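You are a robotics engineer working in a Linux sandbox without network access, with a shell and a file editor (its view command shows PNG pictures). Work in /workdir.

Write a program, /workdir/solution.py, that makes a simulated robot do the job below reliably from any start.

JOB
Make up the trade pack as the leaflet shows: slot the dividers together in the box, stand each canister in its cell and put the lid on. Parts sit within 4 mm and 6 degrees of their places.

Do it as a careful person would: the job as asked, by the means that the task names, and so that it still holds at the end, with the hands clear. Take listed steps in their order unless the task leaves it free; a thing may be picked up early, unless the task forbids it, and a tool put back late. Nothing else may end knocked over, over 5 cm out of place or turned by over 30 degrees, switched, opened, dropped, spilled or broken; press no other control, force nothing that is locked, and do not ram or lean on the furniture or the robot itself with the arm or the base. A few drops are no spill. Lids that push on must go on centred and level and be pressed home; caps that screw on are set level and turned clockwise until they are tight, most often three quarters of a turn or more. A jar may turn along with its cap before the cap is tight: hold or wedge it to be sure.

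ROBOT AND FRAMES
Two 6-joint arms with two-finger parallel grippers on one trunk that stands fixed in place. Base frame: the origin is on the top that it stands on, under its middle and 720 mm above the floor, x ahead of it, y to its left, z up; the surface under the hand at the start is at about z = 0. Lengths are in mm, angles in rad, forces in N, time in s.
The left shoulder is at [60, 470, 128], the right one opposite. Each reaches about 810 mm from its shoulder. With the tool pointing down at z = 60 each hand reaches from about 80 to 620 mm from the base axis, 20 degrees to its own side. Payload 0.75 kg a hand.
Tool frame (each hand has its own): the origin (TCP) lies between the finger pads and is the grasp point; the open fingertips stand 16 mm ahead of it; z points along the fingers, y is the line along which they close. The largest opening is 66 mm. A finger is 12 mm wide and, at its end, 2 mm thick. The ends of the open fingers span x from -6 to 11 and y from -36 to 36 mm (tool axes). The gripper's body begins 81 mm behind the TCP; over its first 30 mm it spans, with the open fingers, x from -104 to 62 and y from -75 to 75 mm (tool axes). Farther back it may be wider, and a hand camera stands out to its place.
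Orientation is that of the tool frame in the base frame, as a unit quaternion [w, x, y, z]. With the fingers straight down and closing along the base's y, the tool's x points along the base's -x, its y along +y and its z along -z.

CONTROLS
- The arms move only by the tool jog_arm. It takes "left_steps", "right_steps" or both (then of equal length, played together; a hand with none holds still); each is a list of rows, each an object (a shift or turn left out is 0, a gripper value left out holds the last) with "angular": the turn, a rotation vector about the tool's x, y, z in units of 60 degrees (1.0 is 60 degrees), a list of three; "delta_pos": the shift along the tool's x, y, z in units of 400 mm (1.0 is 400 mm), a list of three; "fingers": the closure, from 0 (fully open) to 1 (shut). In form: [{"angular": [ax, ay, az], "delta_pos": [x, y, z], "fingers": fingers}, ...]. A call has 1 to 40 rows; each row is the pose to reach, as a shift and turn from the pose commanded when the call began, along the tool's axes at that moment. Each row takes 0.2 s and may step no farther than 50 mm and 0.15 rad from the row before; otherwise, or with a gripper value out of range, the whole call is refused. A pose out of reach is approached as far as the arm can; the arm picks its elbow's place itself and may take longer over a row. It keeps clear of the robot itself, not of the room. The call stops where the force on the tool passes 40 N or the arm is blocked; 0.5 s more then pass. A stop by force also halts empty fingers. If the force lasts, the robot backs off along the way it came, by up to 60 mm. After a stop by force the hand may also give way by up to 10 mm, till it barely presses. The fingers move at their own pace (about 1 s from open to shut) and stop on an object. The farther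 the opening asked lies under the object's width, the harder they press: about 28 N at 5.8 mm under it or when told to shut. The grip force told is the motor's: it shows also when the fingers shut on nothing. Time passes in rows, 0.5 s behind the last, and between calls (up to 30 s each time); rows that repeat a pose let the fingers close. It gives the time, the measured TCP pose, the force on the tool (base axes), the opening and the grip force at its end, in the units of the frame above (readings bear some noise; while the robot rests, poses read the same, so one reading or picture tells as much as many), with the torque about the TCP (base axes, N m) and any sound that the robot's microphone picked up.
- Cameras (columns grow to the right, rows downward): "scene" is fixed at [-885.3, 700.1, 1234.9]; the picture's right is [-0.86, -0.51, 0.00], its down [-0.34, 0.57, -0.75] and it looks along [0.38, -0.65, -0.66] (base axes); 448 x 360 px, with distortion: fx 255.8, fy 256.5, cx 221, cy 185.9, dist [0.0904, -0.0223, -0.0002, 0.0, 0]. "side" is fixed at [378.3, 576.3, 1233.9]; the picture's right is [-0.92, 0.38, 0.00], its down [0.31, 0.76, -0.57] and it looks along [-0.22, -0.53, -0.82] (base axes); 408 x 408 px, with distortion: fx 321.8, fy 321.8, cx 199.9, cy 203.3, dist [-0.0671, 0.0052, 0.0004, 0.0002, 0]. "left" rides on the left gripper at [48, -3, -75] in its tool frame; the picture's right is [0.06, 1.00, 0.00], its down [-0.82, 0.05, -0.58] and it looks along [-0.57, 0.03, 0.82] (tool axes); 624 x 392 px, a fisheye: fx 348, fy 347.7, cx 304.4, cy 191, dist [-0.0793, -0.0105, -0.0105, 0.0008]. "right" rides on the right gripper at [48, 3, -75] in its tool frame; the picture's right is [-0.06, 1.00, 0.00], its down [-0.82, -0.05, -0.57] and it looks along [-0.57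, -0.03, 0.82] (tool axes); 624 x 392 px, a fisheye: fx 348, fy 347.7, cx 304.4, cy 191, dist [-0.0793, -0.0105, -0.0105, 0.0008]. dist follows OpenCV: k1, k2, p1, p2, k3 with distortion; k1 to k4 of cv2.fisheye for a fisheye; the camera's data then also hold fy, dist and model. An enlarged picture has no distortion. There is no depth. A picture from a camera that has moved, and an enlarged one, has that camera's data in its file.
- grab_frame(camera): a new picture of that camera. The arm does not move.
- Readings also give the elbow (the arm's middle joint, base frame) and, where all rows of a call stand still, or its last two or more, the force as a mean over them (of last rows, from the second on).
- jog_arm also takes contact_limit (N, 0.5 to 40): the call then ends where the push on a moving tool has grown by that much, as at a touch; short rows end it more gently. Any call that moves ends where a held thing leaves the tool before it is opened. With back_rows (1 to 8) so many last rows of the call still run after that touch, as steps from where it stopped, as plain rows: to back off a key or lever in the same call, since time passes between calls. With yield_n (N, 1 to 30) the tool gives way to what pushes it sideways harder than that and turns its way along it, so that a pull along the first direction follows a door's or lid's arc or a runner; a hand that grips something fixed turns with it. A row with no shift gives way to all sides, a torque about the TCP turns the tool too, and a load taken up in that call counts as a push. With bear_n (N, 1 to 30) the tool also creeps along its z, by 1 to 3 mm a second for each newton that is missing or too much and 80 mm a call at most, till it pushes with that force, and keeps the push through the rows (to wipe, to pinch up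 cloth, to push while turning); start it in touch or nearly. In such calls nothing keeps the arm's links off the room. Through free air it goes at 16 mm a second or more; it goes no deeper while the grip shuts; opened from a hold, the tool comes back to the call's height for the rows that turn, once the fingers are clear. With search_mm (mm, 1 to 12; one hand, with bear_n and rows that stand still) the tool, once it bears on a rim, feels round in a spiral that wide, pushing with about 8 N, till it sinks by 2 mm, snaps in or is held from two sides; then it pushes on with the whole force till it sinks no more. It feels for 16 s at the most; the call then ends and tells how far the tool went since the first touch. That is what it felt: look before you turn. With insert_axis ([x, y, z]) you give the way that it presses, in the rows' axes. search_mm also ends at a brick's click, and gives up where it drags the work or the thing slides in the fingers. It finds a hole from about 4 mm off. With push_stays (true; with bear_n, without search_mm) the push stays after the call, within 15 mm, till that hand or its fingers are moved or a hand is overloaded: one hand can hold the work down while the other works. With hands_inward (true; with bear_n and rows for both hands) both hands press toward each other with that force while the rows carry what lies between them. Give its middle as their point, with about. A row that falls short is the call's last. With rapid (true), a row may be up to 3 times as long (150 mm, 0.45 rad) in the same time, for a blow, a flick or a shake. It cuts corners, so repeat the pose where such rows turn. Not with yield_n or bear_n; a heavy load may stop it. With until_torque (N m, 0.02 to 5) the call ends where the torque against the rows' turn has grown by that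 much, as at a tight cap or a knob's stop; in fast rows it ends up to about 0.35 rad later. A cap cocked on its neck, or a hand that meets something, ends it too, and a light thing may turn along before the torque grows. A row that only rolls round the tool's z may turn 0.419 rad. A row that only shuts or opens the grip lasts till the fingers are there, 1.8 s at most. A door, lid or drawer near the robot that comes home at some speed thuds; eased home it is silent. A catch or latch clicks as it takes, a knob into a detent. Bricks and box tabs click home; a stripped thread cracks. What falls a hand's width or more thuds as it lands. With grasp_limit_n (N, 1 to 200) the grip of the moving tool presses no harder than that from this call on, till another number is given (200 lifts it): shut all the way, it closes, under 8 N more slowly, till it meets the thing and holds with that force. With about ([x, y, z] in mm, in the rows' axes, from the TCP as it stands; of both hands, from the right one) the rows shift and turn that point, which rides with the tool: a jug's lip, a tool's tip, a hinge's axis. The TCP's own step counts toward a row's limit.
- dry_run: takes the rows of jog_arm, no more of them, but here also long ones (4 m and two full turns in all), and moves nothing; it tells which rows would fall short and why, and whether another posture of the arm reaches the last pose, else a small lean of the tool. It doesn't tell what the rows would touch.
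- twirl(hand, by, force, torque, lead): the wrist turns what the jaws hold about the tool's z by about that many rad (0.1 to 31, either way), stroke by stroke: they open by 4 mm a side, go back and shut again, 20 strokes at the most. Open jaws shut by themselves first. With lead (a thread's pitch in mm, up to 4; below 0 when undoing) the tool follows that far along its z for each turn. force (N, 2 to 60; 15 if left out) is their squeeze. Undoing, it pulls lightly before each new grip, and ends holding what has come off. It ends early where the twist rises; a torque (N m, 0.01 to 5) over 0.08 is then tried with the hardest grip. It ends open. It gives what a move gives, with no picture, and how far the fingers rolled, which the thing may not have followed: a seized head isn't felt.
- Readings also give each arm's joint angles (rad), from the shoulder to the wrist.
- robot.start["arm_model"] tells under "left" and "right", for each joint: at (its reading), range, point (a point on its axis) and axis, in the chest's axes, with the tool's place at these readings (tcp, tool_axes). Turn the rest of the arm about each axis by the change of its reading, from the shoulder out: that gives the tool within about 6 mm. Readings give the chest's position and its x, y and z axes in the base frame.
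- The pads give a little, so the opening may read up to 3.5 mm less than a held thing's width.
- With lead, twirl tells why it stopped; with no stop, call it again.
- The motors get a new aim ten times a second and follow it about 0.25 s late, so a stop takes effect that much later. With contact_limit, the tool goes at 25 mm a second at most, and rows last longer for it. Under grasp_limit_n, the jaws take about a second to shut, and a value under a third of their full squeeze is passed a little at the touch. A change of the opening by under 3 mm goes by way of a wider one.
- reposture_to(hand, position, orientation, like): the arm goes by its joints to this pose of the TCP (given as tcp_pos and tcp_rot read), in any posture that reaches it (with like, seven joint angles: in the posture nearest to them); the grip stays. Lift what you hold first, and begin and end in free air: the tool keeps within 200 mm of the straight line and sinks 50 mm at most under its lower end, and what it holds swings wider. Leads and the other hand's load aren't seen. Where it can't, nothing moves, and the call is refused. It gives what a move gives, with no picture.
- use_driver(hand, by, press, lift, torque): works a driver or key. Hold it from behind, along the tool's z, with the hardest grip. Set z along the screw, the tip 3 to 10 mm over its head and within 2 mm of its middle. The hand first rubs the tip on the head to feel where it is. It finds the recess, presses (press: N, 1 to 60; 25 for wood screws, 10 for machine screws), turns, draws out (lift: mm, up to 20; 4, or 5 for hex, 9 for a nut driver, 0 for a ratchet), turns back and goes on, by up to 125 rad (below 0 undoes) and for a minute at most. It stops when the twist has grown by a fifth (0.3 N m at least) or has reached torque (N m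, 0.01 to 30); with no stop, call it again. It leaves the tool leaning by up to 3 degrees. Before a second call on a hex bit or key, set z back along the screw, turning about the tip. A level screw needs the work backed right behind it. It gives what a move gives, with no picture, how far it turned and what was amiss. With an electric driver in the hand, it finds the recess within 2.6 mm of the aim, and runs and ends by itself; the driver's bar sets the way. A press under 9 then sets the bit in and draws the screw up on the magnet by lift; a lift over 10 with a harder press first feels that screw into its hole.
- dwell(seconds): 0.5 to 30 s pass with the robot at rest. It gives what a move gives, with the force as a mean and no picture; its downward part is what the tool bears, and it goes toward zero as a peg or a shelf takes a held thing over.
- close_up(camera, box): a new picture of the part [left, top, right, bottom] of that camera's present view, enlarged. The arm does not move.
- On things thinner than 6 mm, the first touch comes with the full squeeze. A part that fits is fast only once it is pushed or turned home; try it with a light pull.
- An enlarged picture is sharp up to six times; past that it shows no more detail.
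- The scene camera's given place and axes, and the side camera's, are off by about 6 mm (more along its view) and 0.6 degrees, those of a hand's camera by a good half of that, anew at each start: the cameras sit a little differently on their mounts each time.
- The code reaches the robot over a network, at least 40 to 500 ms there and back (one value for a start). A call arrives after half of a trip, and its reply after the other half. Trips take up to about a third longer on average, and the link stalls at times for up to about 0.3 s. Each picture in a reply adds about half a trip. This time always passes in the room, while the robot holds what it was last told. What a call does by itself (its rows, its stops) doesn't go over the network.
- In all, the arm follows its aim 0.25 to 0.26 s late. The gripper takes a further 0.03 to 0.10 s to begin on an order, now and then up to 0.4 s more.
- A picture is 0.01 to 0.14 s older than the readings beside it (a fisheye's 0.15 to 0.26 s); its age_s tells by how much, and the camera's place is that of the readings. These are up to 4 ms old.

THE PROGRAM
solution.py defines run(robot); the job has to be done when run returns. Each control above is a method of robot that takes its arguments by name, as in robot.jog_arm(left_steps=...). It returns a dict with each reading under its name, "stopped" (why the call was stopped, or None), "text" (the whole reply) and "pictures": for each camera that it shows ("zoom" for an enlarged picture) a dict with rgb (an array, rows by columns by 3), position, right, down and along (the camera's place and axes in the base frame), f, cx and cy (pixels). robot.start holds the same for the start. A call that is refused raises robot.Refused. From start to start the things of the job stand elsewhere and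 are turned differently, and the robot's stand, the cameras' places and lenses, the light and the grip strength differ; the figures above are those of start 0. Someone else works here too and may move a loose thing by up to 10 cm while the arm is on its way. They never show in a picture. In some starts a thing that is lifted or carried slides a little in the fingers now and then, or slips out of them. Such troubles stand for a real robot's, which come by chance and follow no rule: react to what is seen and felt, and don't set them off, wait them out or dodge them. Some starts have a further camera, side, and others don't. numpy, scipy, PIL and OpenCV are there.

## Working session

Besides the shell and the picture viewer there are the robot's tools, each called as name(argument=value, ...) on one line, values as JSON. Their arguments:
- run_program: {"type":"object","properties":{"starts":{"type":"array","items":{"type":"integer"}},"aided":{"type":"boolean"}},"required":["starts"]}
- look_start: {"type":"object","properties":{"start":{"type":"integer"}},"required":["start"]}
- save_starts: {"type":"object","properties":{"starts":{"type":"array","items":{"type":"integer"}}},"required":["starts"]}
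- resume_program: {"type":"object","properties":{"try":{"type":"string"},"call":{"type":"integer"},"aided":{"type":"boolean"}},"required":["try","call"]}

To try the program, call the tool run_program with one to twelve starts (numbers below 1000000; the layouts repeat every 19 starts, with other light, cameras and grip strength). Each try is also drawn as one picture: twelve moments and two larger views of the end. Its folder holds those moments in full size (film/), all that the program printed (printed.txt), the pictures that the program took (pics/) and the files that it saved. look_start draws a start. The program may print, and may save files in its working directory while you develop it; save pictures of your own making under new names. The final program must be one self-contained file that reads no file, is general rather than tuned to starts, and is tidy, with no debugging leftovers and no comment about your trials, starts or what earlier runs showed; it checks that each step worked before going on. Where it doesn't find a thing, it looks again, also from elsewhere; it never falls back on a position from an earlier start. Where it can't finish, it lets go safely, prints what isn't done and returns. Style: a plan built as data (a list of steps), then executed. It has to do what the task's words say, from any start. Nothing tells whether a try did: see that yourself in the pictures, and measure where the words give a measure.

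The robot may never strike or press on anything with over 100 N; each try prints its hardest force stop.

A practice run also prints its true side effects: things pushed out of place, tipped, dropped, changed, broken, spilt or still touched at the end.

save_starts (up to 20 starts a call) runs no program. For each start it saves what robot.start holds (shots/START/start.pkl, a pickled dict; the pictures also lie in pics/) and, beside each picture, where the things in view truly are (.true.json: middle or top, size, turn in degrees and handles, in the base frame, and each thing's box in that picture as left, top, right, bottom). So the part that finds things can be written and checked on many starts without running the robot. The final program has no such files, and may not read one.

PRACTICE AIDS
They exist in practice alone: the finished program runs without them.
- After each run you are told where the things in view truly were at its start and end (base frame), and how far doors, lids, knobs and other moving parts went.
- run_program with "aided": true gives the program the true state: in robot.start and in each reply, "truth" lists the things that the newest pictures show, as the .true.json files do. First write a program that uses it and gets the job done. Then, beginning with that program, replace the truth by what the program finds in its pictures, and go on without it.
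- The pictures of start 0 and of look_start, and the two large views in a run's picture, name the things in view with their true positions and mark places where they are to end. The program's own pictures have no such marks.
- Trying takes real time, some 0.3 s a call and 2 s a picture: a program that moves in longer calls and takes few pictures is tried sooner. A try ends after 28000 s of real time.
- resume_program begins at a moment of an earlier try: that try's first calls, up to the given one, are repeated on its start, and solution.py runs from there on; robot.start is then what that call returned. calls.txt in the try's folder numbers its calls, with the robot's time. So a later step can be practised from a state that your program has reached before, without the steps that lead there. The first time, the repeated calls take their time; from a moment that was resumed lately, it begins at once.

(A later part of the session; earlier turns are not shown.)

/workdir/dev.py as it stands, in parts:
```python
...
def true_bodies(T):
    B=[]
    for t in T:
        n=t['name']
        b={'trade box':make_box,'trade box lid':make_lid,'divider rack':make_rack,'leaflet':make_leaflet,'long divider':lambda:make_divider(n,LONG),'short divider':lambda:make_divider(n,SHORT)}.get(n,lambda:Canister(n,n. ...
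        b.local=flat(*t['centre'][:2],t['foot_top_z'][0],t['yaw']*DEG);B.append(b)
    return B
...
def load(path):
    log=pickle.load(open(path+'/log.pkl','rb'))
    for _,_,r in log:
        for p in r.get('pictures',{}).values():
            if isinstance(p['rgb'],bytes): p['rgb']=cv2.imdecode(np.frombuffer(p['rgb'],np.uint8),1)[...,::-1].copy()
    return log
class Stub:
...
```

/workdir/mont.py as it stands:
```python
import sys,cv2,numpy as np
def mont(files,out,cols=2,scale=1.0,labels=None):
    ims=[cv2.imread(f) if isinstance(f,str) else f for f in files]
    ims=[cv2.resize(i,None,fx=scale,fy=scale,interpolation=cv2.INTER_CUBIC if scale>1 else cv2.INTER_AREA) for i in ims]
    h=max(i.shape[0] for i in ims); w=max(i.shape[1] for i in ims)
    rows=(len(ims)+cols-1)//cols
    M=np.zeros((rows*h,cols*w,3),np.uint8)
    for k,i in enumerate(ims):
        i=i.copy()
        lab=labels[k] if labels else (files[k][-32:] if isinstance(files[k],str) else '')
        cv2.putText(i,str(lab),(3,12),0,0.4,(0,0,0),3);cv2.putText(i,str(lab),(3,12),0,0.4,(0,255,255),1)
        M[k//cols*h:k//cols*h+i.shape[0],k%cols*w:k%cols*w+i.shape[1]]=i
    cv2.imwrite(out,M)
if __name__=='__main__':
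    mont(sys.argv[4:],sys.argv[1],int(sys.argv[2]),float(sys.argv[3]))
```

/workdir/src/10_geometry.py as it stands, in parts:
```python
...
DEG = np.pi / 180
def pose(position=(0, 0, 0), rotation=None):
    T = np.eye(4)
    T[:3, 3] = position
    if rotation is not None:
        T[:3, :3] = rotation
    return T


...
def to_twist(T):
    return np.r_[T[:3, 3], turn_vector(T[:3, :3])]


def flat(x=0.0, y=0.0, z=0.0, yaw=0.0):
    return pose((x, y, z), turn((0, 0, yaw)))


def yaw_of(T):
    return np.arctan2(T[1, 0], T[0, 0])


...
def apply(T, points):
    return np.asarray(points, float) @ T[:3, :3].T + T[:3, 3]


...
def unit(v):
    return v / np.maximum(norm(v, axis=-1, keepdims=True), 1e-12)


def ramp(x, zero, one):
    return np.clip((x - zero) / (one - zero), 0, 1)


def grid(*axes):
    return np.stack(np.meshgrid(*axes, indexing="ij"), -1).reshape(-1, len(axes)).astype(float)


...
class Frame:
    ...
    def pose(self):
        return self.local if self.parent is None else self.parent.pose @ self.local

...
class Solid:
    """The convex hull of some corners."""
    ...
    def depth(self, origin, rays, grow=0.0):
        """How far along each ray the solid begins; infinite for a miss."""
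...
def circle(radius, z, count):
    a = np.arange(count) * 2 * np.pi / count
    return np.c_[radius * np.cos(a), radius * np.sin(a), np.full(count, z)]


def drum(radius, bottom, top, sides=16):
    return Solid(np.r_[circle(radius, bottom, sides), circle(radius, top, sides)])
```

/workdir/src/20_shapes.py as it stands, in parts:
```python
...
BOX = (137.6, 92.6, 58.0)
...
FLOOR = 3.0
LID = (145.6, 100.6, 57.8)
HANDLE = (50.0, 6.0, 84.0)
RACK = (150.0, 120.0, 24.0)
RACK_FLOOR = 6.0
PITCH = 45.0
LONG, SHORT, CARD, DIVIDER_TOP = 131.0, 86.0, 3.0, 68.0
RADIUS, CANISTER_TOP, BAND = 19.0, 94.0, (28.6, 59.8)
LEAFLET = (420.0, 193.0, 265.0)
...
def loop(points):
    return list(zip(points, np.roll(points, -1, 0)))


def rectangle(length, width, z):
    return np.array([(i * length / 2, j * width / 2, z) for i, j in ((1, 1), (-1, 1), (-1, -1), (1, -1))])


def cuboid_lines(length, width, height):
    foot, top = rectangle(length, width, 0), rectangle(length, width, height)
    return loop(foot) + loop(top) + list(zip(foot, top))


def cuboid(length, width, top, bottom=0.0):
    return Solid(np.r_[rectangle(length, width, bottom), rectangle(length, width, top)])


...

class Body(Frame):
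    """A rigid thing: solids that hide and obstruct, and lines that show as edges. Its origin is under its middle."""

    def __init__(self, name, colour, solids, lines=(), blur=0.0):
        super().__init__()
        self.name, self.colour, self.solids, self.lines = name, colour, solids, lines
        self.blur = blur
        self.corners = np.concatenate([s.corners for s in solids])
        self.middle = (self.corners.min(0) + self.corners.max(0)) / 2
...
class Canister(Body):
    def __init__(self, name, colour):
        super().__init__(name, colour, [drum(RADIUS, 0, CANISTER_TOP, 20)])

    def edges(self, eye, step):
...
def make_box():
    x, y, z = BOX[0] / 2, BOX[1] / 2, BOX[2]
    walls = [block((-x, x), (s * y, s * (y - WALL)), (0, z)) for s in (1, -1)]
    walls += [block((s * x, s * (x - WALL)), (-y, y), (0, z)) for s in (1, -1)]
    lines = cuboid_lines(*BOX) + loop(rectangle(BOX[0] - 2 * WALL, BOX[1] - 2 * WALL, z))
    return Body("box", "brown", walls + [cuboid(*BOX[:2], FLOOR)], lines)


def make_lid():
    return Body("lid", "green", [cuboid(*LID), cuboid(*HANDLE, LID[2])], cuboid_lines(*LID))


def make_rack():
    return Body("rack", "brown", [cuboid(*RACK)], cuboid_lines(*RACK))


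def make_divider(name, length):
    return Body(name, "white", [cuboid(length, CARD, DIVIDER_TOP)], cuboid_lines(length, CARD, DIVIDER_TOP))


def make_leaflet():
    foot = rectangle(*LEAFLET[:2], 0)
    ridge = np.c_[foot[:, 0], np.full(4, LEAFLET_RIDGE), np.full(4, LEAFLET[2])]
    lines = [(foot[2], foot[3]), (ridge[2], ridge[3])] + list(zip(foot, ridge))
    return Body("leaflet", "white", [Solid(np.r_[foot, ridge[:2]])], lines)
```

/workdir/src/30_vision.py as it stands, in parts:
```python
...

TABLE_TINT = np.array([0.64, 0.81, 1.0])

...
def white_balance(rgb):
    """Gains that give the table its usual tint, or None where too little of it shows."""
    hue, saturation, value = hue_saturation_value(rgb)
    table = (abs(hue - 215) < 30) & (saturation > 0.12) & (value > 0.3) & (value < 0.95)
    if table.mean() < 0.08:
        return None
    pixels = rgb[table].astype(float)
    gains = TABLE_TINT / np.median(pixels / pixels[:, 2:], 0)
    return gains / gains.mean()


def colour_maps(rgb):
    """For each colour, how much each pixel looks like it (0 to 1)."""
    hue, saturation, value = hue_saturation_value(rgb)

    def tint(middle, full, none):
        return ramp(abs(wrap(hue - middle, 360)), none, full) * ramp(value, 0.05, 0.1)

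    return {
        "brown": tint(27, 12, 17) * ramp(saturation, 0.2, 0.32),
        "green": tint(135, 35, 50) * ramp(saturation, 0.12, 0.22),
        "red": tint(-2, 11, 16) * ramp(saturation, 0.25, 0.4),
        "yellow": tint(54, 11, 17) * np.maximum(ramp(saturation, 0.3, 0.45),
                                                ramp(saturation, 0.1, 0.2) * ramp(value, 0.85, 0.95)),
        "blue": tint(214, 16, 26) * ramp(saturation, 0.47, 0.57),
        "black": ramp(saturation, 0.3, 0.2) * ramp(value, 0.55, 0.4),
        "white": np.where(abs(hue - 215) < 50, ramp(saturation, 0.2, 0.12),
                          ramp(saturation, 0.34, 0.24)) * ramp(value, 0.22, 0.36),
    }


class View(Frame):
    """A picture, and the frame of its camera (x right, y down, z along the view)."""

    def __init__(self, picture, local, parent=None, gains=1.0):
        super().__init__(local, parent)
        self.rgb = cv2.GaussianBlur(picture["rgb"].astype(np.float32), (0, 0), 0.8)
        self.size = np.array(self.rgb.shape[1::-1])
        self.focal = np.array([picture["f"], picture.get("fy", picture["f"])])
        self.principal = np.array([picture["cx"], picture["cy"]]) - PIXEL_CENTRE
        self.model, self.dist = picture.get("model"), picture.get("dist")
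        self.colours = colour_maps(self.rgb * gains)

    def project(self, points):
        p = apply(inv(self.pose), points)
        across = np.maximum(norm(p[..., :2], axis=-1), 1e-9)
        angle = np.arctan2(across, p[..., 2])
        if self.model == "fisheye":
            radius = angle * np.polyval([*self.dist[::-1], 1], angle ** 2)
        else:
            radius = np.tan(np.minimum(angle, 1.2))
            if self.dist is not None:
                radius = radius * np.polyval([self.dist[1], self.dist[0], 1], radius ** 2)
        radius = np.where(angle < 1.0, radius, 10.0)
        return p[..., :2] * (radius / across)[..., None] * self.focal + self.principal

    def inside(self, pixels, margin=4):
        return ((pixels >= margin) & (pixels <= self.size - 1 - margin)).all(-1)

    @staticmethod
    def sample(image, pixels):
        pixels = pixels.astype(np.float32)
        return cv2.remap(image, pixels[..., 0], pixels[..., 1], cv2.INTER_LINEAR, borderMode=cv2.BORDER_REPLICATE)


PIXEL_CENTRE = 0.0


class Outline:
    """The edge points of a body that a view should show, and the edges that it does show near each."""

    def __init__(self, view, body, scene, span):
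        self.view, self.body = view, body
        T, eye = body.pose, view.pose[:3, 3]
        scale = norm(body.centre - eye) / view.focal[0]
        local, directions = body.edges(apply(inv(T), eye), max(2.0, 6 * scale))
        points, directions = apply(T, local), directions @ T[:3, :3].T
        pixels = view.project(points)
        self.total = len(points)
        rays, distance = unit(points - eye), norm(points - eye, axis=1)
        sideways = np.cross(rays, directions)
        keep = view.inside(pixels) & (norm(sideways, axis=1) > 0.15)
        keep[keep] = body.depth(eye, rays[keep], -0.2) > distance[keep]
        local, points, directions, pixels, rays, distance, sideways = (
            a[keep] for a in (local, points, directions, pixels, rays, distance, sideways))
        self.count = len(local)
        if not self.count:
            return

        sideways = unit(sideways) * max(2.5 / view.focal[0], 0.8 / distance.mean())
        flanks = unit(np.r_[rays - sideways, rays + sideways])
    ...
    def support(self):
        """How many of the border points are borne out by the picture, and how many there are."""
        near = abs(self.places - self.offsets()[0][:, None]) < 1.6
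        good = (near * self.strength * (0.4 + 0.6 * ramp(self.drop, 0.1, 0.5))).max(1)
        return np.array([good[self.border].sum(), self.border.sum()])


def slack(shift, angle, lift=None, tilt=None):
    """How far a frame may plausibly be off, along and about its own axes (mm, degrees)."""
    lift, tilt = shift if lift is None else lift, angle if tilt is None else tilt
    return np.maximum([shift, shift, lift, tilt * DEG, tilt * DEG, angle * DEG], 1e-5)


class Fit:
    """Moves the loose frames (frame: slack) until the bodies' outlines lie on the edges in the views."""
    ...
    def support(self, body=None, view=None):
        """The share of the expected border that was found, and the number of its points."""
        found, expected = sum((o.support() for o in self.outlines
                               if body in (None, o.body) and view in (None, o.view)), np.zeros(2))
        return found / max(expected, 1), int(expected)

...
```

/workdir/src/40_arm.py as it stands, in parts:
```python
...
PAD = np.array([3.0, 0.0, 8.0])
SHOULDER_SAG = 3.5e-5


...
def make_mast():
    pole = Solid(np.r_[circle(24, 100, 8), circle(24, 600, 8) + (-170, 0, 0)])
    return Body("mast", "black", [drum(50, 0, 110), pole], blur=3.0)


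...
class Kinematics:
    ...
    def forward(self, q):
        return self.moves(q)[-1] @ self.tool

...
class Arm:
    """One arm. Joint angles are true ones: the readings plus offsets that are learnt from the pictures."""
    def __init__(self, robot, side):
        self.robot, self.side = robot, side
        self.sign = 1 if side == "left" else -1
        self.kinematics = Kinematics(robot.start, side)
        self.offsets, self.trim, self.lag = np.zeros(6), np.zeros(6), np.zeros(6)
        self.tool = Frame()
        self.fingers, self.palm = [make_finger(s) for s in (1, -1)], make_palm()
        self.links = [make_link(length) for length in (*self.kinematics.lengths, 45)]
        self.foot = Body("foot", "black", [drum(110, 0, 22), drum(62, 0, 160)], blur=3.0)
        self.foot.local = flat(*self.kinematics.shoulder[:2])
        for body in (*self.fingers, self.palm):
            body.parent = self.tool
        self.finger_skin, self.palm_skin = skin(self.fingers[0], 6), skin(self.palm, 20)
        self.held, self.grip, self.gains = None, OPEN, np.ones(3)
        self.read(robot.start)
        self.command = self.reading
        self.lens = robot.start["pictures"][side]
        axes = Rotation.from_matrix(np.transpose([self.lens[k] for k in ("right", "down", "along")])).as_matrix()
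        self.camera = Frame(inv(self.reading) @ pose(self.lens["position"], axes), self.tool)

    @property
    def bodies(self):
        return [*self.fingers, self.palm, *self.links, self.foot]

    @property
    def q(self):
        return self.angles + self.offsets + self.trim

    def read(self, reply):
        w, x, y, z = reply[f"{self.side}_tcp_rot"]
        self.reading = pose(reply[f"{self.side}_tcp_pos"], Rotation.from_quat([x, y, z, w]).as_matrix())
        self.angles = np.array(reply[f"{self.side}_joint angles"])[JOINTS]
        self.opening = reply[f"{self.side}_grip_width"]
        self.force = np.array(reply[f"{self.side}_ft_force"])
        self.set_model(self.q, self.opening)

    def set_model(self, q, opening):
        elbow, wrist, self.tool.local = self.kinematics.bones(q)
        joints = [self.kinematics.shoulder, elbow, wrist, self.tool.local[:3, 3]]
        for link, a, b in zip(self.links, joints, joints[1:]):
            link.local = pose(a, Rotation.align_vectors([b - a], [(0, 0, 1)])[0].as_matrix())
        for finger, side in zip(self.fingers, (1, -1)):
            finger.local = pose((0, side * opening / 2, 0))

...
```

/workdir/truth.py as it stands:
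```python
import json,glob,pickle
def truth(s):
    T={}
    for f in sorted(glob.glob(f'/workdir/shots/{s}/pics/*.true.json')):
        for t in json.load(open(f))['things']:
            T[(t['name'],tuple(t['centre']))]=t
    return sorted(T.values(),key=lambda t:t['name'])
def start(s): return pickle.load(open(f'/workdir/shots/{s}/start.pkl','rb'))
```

View /workdir/v/a.png

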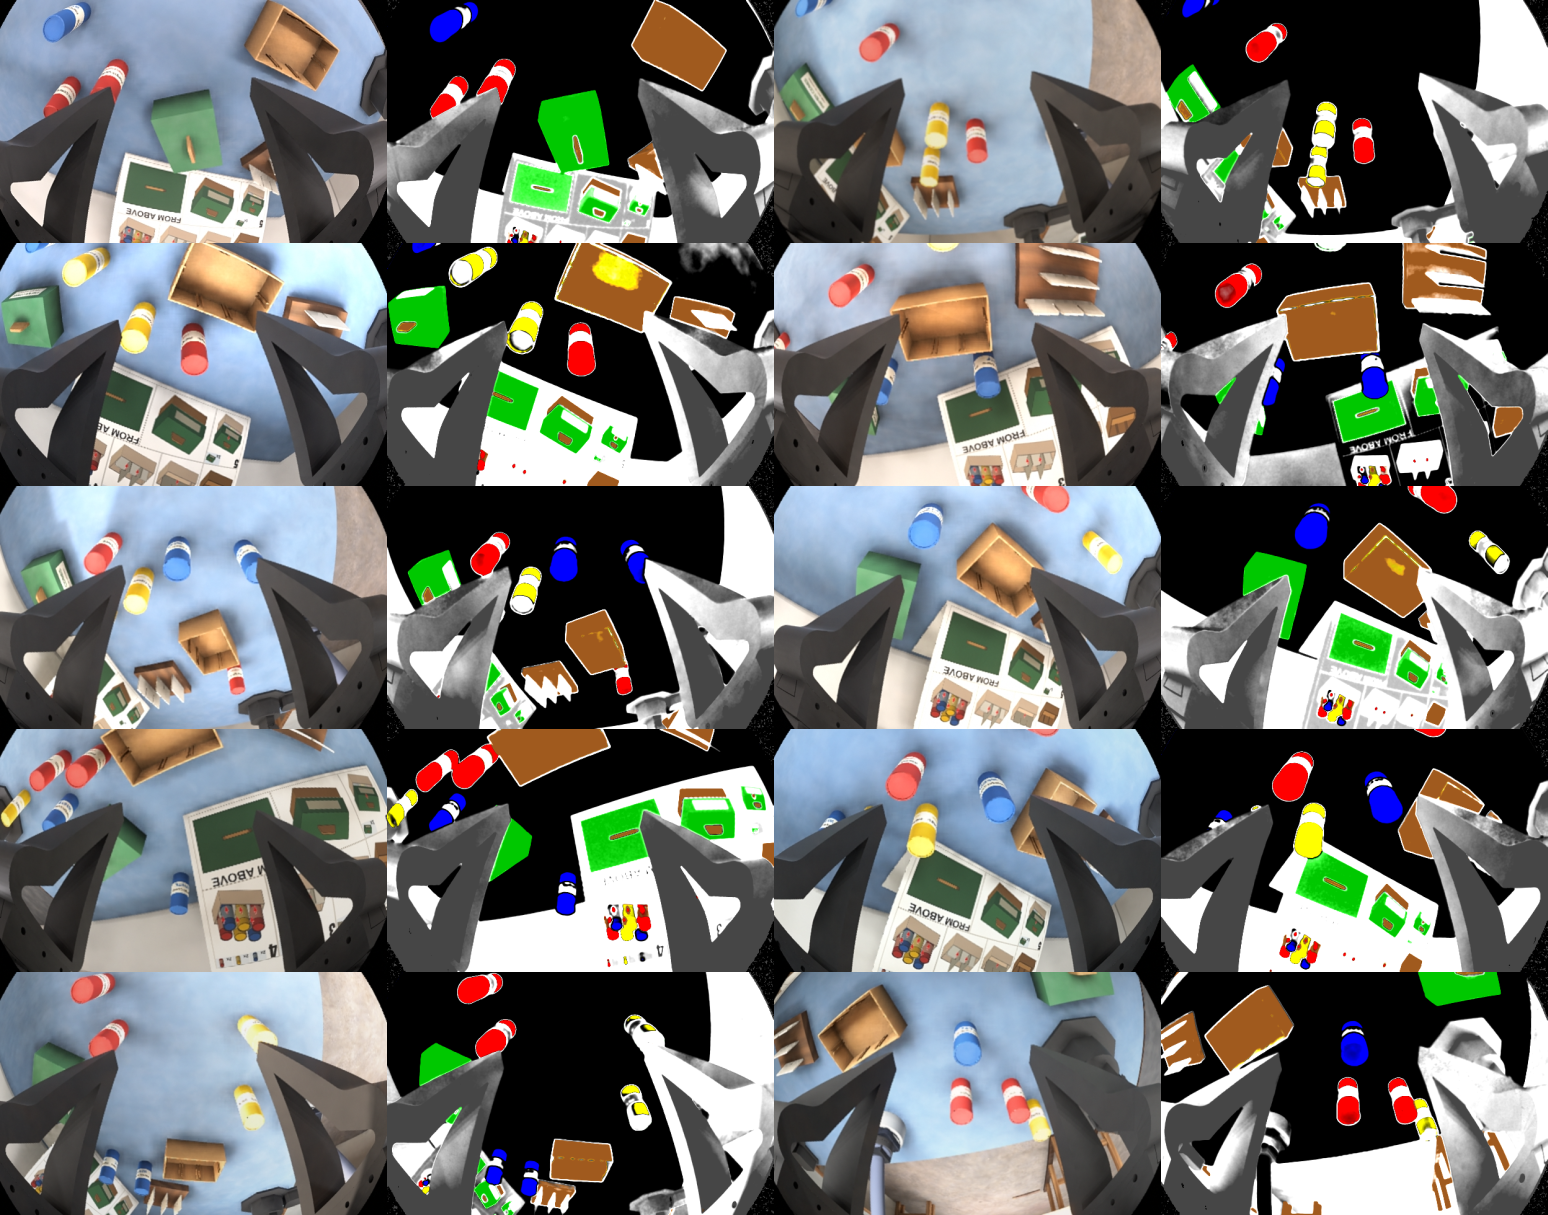

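```bash
cd /workdir && python3 - <<'E'
import re
p='src/30_vision.py';s=open(p).read()
s=s.replace("TABLE_TINT = np.array([0.64, 0.81, 1.0])","TABLE_TINT = np.array([0.73, 0.85, 1.0])")
s=s.replace("    return gains / gains.mean()","    return gains / gains.min()")
s=s.replace('''ramp(saturation, 0.47, 0.57),''','''ramp(saturation, 0.4, 0.5),
        "table": tint(214, 22, 32) * ramp(saturation, 0.1, 0.16) * ramp(saturation, 0.55, 0.45),''')
a=s.index("class View");b=s.index("class Outline")
s=s[:a]+'''class View(Frame):
    """A picture, and the frame of its camera (x right, y down, z along the view)."""

    STEP = 4
    FIELD = 0.95

    def __init__(self, picture, local, parent=None, gains=1.0, in_the_way=()):
        super().__init__(local, parent)
        self.rgb = cv2.GaussianBlur(picture["rgb"].astype(np.float32), (0, 0), 0.8)
        self.size = np.array(self.rgb.shape[1::-1])
        self.focal = np.array([picture["f"], picture.get("fy", picture["f"])])
        self.principal = np.array([picture["cx"], picture["cy"]])
        self.angles = np.linspace(0, self.FIELD, 400)
        self.radii = np.tan(self.angles)
        if picture.get("model") == "fisheye":
            self.radii = self.angles * np.polyval([*picture["dist"][::-1], 1], self.angles ** 2)
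        self.colours = colour_maps(np.minimum(self.rgb * gains, 255))
        self.cells = grid(*[np.arange(self.STEP // 2, n, self.STEP) for n in self.size])
        self.cover = self.depths(in_the_way).min(0, initial=np.inf)

    def project(self, points):
        p = apply(inv(self.pose), points)
        across = np.maximum(np.hypot(p[..., 0], p[..., 1]), 1e-9)
        radius = np.interp(np.arctan2(across, p[..., 2]), self.angles, self.radii, right=10.0)
        return p[..., :2] * (radius / across)[..., None] * self.focal + self.principal

    def rays(self, pixels):
        across = (pixels - self.principal) / self.focal
        angle = np.interp(norm(across, axis=1), self.radii, self.angles)
        return np.c_[unit(across) * np.sin(angle)[:, None], np.cos(angle)] @ self.pose[:3, :3].T

    def depths(self, bodies):
        """How far away each body is in each cell of the picture."""
        rays = self.rays(self.cells)
        return np.reshape([b.depth(self.pose[:3, 3], rays, b.blur) for b in bodies], (-1, len(rays)))

    def cell_of(self, pixels):
        counts = (self.size + self.STEP // 2 - 1) // self.STEP
        return np.clip((pixels // self.STEP).astype(int), 0, counts - 1) @ (counts[1], 1)

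    def inside(self, pixels, margin=4):
        return ((pixels >= margin) & (pixels <= self.size - 1 - margin)).all(-1)

    @staticmethod
    def sample(image, pixels):
        pixels = pixels.astype(np.float32)
        return cv2.remap(image, pixels[..., 0], pixels[..., 1], cv2.INTER_LINEAR, borderMode=cv2.BORDER_REPLICATE)


class Search:
    """Rates poses of a body by how well its coloured faces would cover those colours in some views."""

    def __init__(self, views, body, scene):
        self.body, self.maps = body, []
        for view in views:
            depths = np.r_[view.depths(scene), view.cover[None]]
            owner = np.array([b.colour for b in scene] + [""])[depths.argmin(0)]
            nearest = depths.min(0)
            columns, rows = view.cells.astype(int).T
            for colour, points, areas in body.marks:
                claimed = (owner == colour) & np.isfinite(nearest)
                evidence = np.where(claimed, 0, 2 * view.colours[colour][rows, columns] - 1)
                self.maps.append((view, nearest, evidence, points, areas))

    def rate(self, poses, stride=1):
        """For each pose, the solid angle that agrees less that which does not, and all that should show."""
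        score, total = np.zeros((2, len(poses)))
        turns = poses[:, :3, :3].transpose(0, 2, 1)
        for view, nearest, evidence, points, areas in self.maps:
            points = points[::stride] @ turns + poses[:, None, :3, 3]
            sight = view.pose[:3, 3] - points
            distance = np.maximum(norm(sight, axis=2), 50)
            pixels = view.project(points)
            cells = view.cell_of(pixels)
            weight = np.maximum((areas[::stride] @ turns * sight).sum(2), 0) / distance ** 3
            weight *= view.inside(pixels) & (distance < nearest[cells])
            score += (weight * evidence[cells]).sum(1)
            total += weight.sum(1)
        return score, total

    def candidates(self, poses, count):
        """The best few of these poses, each improved a little."""
        score = np.concatenate([self.rate(part, 5)[0] for part in np.array_split(poses, 1 + len(poses) // 2000)])
        for _ in range(count):
            if score.max(initial=0) <= 0:
                return
            best = poses[score.argmax()]
            score[norm(apply(poses, self.body.middle) - apply(best, self.body.middle), axis=1) < 0.7 * self.body.reach] = 0
            for step in (10, 10, 5, 2.5):
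                nudges = flats(grid(*[step * np.arange(-2, 3) / 2] * 3) * (1, 1, 1.5 * DEG))
                trials = pose(best[:3, 3]) @ nudges @ pose(rotation=best[:3, :3])
                agreed, total = self.rate(trials)
                best = trials[agreed.argmax()]
            if agreed.max() > 0.35 * total[agreed.argmax()]:
                yield best


'''+s[b:]
s=s.replace('''        keep = view.inside(pixels) & (norm(sideways, axis=1) > 0.15)
''','''        keep = view.inside(pixels) & (norm(sideways, axis=1) > 0.15) & (view.cover[view.cell_of(pixels)] > distance)
''')
open(p,'w').write(s)

p='src/10_geometry.py';s=open(p).read()
s=s.replace('''def yaw_of''','''def flats(places):
    """Poses on the table for rows of x, y and yaw."""
    poses = np.tile(np.eye(4), (len(places), 1, 1))
    poses[:, :3, :3] = Rotation.from_rotvec(np.outer(places[:, 2], (0, 0, 1))).as_matrix()
    poses[:, :2, 3] = places[:, :2]
    return poses


def yaw_of''')
s=s.replace("np.asarray(points, float) @ T[:3, :3].T + T[:3, 3]","np.asarray(points, float) @ T[..., :3, :3].swapaxes(-1, -2) + T[..., :3, 3]")
open(p,'w').write(s)
E
python3 - <<'E'
import cv2,glob,sys
sys.path.insert(0,'/workdir')
from mont import mont
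fs=sorted(glob.glob('/workdir/runs/00[2-7]*/pics/*zoom*.png'));print(len(fs))
import collections;print(collections.Counter(f.split('/')[3] for f in fs))
E
```

```text
144
Counter({'006_start10': 34, '006_start29': 34, '006_start48': 34, '007_start29': 14, '004_start10': 10, '003_start10': 8, '005_start1000': 2, '005_start14': 2, '005_start19': 2, '005_start7': 2, '005_start2': 1, '005_start3': 1})
```

```bash
cd /workdir && python3 - <<'E'
p='src/20_shapes.py';s=open(p).read()
a=s.index("class Body");b=s.index("    @property\n    def centre")
s=s[:a]+'''def patch(corner, u, v, step=11.0):
    """Rows of a point and its piece of area (a vector along u x v), all over a parallelogram."""
    shares = grid(*[(np.arange(n) + 0.5) / n for n in (max(1, round(norm(side) / step)) for side in (u, v))])
    return np.c_[corner + shares @ np.array([u, v]), np.tile(np.cross(u, v) / len(shares), (len(shares), 1))]


def side_patches(ring, height):
    return np.concatenate([patch(a, b - a, (0, 0, height)) for a, b in loop(ring)])


def cuboid_patches(length, width, height):
    top = patch((-length / 2, -width / 2, height), (length, 0, 0), (0, width, 0))
    return np.r_[side_patches(rectangle(length, width, 0), height), top]


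class Body(Frame):
    """A rigid thing with its origin under its middle.

    Its solids hide and obstruct, its lines show as edges, and its patches (colour: rows) are what it is found by.
    """

    def __init__(self, name, colour, solids, lines=(), patches=None, blur=0.0):
        super().__init__()
        self.name, self.colour, self.solids, self.lines, self.blur = name, colour, solids, lines, blur
        self.marks = [(c, rows[:, :3], rows[:, 3:]) for c, rows in (patches or {}).items()]
        self.corners = np.concatenate([s.corners for s in solids])
        self.middle = (self.corners.min(0) + self.corners.max(0)) / 2
        self.reach = norm(self.corners - self.middle, axis=1).max()
        self.yaws = np.arange(0, 360, 15) * DEG

'''+s[b:]
s=s.replace('''        super().__init__(name, colour, [drum(RADIUS, 0, CANISTER_TOP, 20)])
''','''        top = patch((-RADIUS, -RADIUS, CANISTER_TOP), (2 * RADIUS, 0, 0), (0, 2 * RADIUS, 0), 6)
        patches = np.r_[top[norm(top[:, :2], axis=1) < RADIUS], side_patches(circle(RADIUS, 0, 16), BAND[0]),
                        side_patches(circle(RADIUS, BAND[1], 16), CANISTER_TOP - BAND[1])]
        super().__init__(f"{colour} canister", colour, [drum(RADIUS, 0, CANISTER_TOP, 20)], patches={colour: patches})
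        self.yaws = [0.0]
''').replace("    def __init__(self, name, colour):\n        top","    def __init__(self, colour):\n        top")
s=s.replace('''walls + [cuboid(*BOX[:2], FLOOR)], lines)''','''walls + [cuboid(*BOX[:2], FLOOR)], lines, {"brown": cuboid_patches(*BOX)})''')
s=s.replace('''    return Body("lid", "green", [cuboid(*LID), cuboid(*HANDLE, LID[2])], cuboid_lines(*LID))''',
'''    patches = cuboid_patches(*LID)
    label = (abs(patches[:, 0]) < LABEL[0] / 2) & (patches[:, 2] > LABEL[1]) & (patches[:, 2] < LABEL[2])
    return Body("lid", "green", [cuboid(*LID), cuboid(*HANDLE, LID[2])], cuboid_lines(*LID), {"green": patches[~label]})''')
s=s.replace("RACK = (","LABEL = (101.0, 11.7, 44.3)\nRACK = (",1)
s=s.replace('''    return Body("rack", "brown", [cuboid(*RACK)], cuboid_lines(*RACK))''',
'''    cards = [cuboid_patches(length, CARD, DIVIDER_TOP + RACK_FLOOR - RACK[2]) + (0, y, RACK[2], 0, 0, 0)
             for length, y in RACK_SLOTS]
    patches = {"brown or white": cuboid_patches(*RACK), "white": np.concatenate(cards)}
    return Body("rack", "brown", [cuboid(*RACK)], cuboid_lines(*RACK), patches)''')
s=s.replace("RADIUS, CANISTER_TOP, BAND =","RACK_SLOTS = ((LONG, PITCH), (SHORT, 0.0), (SHORT, -PITCH))\nRADIUS, CANISTER_TOP, BAND =")
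s=s.replace('''def make_divider(name, length):
    return Body(name, "white", [cuboid(length, CARD, DIVIDER_TOP)], cuboid_lines(length, CARD, DIVIDER_TOP))''',
'''def make_divider(length):
    size = (length, CARD, DIVIDER_TOP)
    name = "long divider" if length == LONG else "short divider"
    return Body(name, "white", [cuboid(*size)], cuboid_lines(*size), {"white": cuboid_patches(*size)})''')
s=s.replace('''    return Body("leaflet", "white", [Solid(np.r_[foot, ridge[:2]])], lines)''',
'''    length, width = LEAFLET[:2]
    around = np.r_[patch(foot[2] - (40, 40, 0), (length + 80, 0, 0), (0, 40, 0), 20),
                   patch(foot[2] - (40, 0, 0), (40, 0, 0), (0, width / 2, 0), 20),
                   patch(foot[3], (40, 0, 0), (0, width / 2, 0), 20)]
    face = patch(foot[2], foot[3] - foot[2], (ridge[2] - foot[2]) / 3, 24)
    return Body("leaflet", "white", [Solid(np.r_[foot, ridge[:2]])], lines, {"table": around, "print": face})''')
open(p,'w').write(s)

p='src/30_vision.py';s=open(p).read()
s=s.replace("    return {\n        \"brown\"","    maps = {\n        \"brown\"")
s=s.replace('''ramp(value, 0.22, 0.36),
    }
''','''ramp(value, 0.22, 0.36),
    }
    detail = cv2.GaussianBlur(abs(value - cv2.GaussianBlur(value, (0, 0), 2)), (0, 0), 8)
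    maps["print"] = (1 - maps["table"]) * np.maximum(ramp(detail, 0.004, 0.008), maps["green"])
    maps["brown or white"] = np.maximum(maps["brown"], 0.6 * maps["white"])
    return maps
''')
open(p,'w').write(s)

p='src/40_arm.py';s=open(p).read()
s=s.replace("SHOULDER_SAG = 3.5e-5","SHOULDER_SAG = 3.5e-5\nREST_LAG = np.array([0, 0.0085, 0.0035, 0, 0, 0])")
s=s.replace("self.offsets, self.trim, self.lag = np.zeros(6), np.zeros(6), np.zeros(6)","self.offsets, self.trim, self.lag = np.zeros(6), np.zeros(6), REST_LAG")
s=s.replace("        self.command = self.reading\n        self.lens","        self.command = self.kinematics.forward(self.angles - self.lag)\n        self.lens")
open(p,'w').write(s)
s=open('dev.py').read()
s=s.replace("make_divider(n,LONG)","make_divider(LONG)").replace("make_divider(n,SHORT)","make_divider(SHORT)").replace("Canister(n,n.split()[0])","Canister(n.split()[0])")
s+='''
def survey_views(L):
    """replays a probe log: arms, and views with .arm/.angles"""
    arms={s:Arm(Stub(L[0][2]),s) for s in ('left','right')};V=[];mast=make_mast()
    for m,kw,r in L:
        if 'left_tcp_pos' in r:
            for a in arms.values(): a.read(r)
        if m=='grab_frame':
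            a=arms[kw['camera']];p=r['pictures'][a.side];V.append((a,p,{k:(b.q,b.opening) for k,b in arms.items()}))
    for a in arms.values():
        P=[p for b,p,_ in V if b is a];a.gains=np.median([g for p in P if (g:=white_balance(p['rgb'])) is not None],0)
        c=a.camera.local;f=Fit([View(p,None,a.camera,a.gains) for p in P],a.fingers,a.fingers,{a.camera:slack(5,.2)},span=40)
        a.mount_info=(to_twist(inv(c)@a.camera.local)[:3],f.support())
    out=[]
    for a,p,st in V:
        for k,b in arms.items(): b.set_model(*st[k])
        v=View(p,a.camera.pose,None,a.gains,[x for b in arms.values() for x in b.bodies if x is not a.palm]+[mast]);v.arm,v.joints=a,st[a.side][0];out.append(v)
    return arms,out
def log_truth(L):
    T={}
    for m,kw,r in L:
        for t in r.get('truth',[]) or []: T[(t['name'],tuple(np.round(np.array(t['centre'])/5)))]=t
    return list(T.values())
'''
open('dev.py','w').write(s)
E
cat > t3.py <<'E'
from dev import *
def places(views,body,step=14,area=((-120,760),(-600,560))):
    xy=grid(np.arange(*area[0],step),np.arange(*area[1],step))
    if body.name!='leaflet':
        pts=np.c_[xy,np.full(len(xy),body.middle[2])];ok=np.zeros(len(xy),bool)
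        for v in views:
            px=v.project(pts);ok|=v.inside(px,-10)&(View.sample(cv2.blur(v.colours[body.colour],(31,31)),px[None])[0]>.15)
        xy=xy[ok]
    return flats(np.array([(x,y,a) for x,y in xy for a in body.yaws]).reshape(-1,3))
for s in map(int,sys.argv[1:]):
    L=load(f'runs/008_start{s}');t=time.time();arms,V=survey_views(L);print(s,'views',round(time.time()-t,1),[a.mount_info for a in arms.values()])
    TB={b.name:b for b in true_bodies(log_truth(L))}
    t=time.time();lf=make_leaflet();lf.yaws=np.arange(-130,-49,10)*DEG
    lf.local=next(Search(V,lf,[]).candidates(places(V,lf,25,((300,800),(-400,400))),1))
    print(' leaflet',lf.pose[:2,3],round(yaw_of(lf.pose)/DEG),(TB['leaflet'].pose[:2,3],yaw_of(TB['leaflet'].pose)/DEG) if 'leaflet' in TB else '',round(time.time()-t,1))
    for mk in (make_box,make_lid,make_rack):
        t=time.time();b=mk();fam=[b];R=[]
        if b.name=='rack':
            for l,y in RACK_SLOTS: d=make_divider(l);d.parent=b;d.local=flat(0,y,RACK_FLOOR);fam.append(d)
        else: b.yaws=b.yaws[:12]
        for k,v in enumerate(V):
            P=places([v],b)
            if not len(P): continue
            for T in Search([v],b,[lf]).candidates(P,2):
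                b.local=T;f=Fit([v],fam,fam+[lf],{b:slack(20,5)},span=14);sp,n=f.support()
                R.append(f"{k}:{sp:.2f}/{n}@{norm(b.centre-TB[b.name].centre):.0f}")
        print(' ',b.name,round(time.time()-t,1),*R)
E
python3 t3.py 95 96 98
```

```text
95 views 1.8 [(array([-2.98, -0.61, -0.88]), (np.float64(0.9315477808316549), 576)), (array([ 3.01, -3.45,  2.4 ]), (np.float64(0.9173858960469564), 576))]
 leaflet [432.5  148.75] -92 (array([614., 134.]), np.float64(-89.0)) 0.7
  box 1.2 0:0.93/57@20 0:0.92/58@21 1:0.82/51@9 1:0.51/27@263 2:0.76/91@8 2:0.62/77@35 3:0.24/40@259 3:0.19/54@276 4:0.93/115@15 4:0.34/75@28 5:0.94/79@14 5:0.53/90@11 8:0.98/98@14 8:0.67/67@43 9:0.89/119@12 9:0.20/81@70 10:0.90/97@22 10:0.71/69@86 11:0.95/24@9
  lid 1.2 2:0.00/0@17 2:0.00/0@92 3:0.25/32@32 3:0.36/19@14 4:1.00/14@29 4:1.00/18@21 5:1.00/18@30 5:1.00/20@17 6:0.90/20@23 6:0.70/24@29 8:0.53/14@268 8:0.92/38@199 9:0.70/26@27 9:0.00/4@37 10:0.77/24@12 10:0.82/20@18 11:0.98/25@7 11:0.32/36@60
  rack 3.3 0:0.42/82@302 0:0.29/78@309 1:0.23/80@323 1:0.63/8@65 2:0.33/139@317 2:0.17/116@309 3:0.58/21@13 3:0.64/57@322 4:0.25/159@321 4:0.25/143@349 5:0.40/115@338 5:0.10/74@591 6:0.00/0@100 7:0.25/99@758 7:0.34/46@762 8:0.33/119@304 8:0.46/100@270 9:0.26/196@289 9:0.17/164@271 10:0.29/104@310 10:0.32/122@357 11:0.92/44@324
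96 views 1.5 [(array([-2.37, -0.8 ,  4.83]), (np.float64(0.9281487597359551), 576)), (array([-2.67,  1.45, -6.94]), (np.float64(0.9384688403871324), 576))]
 leaflet [406.25  87.5 ] -80 (array([623., 153.]), np.float64(-87.0)) 0.7
  box 1.4 1:0.73/46@270 1:0.27/34@209 2:0.30/20@321 3:0.57/61@275 3:0.32/26@29 4:0.05/18@304 4:0.40/9@746 5:0.72/31@563 5:0.63/21@576 7:0.74/48@58 7:0.45/54@58 8:0.92/49@38 8:0.42/38@43 9:0.27/18@235 9:0.28/11@22 10:0.71/24@177 10:0.00/0@10 11:0.64/14@198 11:0.49/11@136
  lid 1.2 0:0.41/11@400 3:1.00/12@56 3:0.82/20@39 6:0.94/70@44 6:0.54/26@56 7:0.57/24@19 7:0.00/0@105 8:0.95/71@42 10:0.63/23@66
  rack 3.5 1:0.65/66@18 2:0.54/21@12 2:0.10/4@14 3:0.67/41@32 3:0.57/55@32 4:0.38/26@25 4:0.26/50@58 5:0.14/67@546 5:0.20/29@478 6:0.18/88@594 7:0.35/38@330 8:0.08/84@582 8:0.40/87@324 10:0.33/3@145 11:0.00/0@153
98 views 1.6 [(array([-0.63,  1.34,  1.91]), (np.float64(0.9282498160998026), 576)), (array([0.42, 0.6 , 0.19]), (np.float64(0.9333507948451572), 576))]
 leaflet [537.5   13.75] -94 (array([555.,   7.]), np.float64(-95.0)) 0.6
  box 1.4 0:0.69/106@227 0:0.21/80@232 1:0.82/96@194 1:0.51/46@141 2:0.93/138@15 2:0.76/73@209 3:0.94/81@12 3:0.59/82@23 4:0.55/125@210 4:0.89/108@16 5:0.54/110@206 5:0.98/27@17 6:0.99/44@24 6:0.28/37@73 8:0.95/70@17 8:0.49/61@114 9:0.66/120@13 9:0.40/109@97 10:0.86/140@17 10:0.56/131@71 11:0.79/68@17 11:0.55/28@83
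  lid 1.1 1:0.00/1@516 1:0.60/4@479 2:0.00/0@526 2:0.00/1@340 3:0.36/11@281 3:0.02/10@319 4:0.84/30@15 4:0.13/16@271 6:1.00/80@17 6:0.49/48@59 7:0.88/72@10 7:0.60/72@35 8:0.97/43@14 9:0.80/45@10 9:0.37/47@44 10:1.00/72@15 10:0.42/59@48
  rack 3.7 0:0.85/165@19 0:0.23/127@45 1:0.75/195@17 1:0.47/142@52 2:0.96/151@18 2:0.39/174@234 3:0.24/154@229 4:0.85/222@16 4:0.42/128@245 5:0.78/170@17 5:0.26/178@55 6:0.29/58@197 6:0.30/14@191 7:0.09/53@522 8:0.22/112@176 8:0.30/85@123 9:0.29/125@103 10:0.34/143@190 10:0.90/129@21 11:0.30/100@196 11:0.34/61@128
```

```bash
cd /workdir && cat > t4.py <<'E'
from dev import *
ims=[]
for s in range(95,105):
    L=load(f'runs/008_start{s}');arms,V=survey_views(L)
    xs,ys=np.arange(-200,900,5),np.arange(-750,750,5)
    P=grid(xs,ys,[0]).reshape(len(xs),len(ys),3);tot=0;w=0;mx=0
    for v in V:
        px=v.project(P);ok=v.inside(px)&np.isinf(v.cover[v.cell_of(px)]);t=View.sample(v.colours['table'],px)*ok
        tot=tot+t;w=w+ok;mx=np.maximum(mx,t)
    ims.append((np.dstack([w==0,tot/np.maximum(w,1),mx])*255).astype(np.uint8)[::-1,::-1])
mont(ims,'v/a.png',5,1)
E
python3 t4.py
```

```text
(no output)
```

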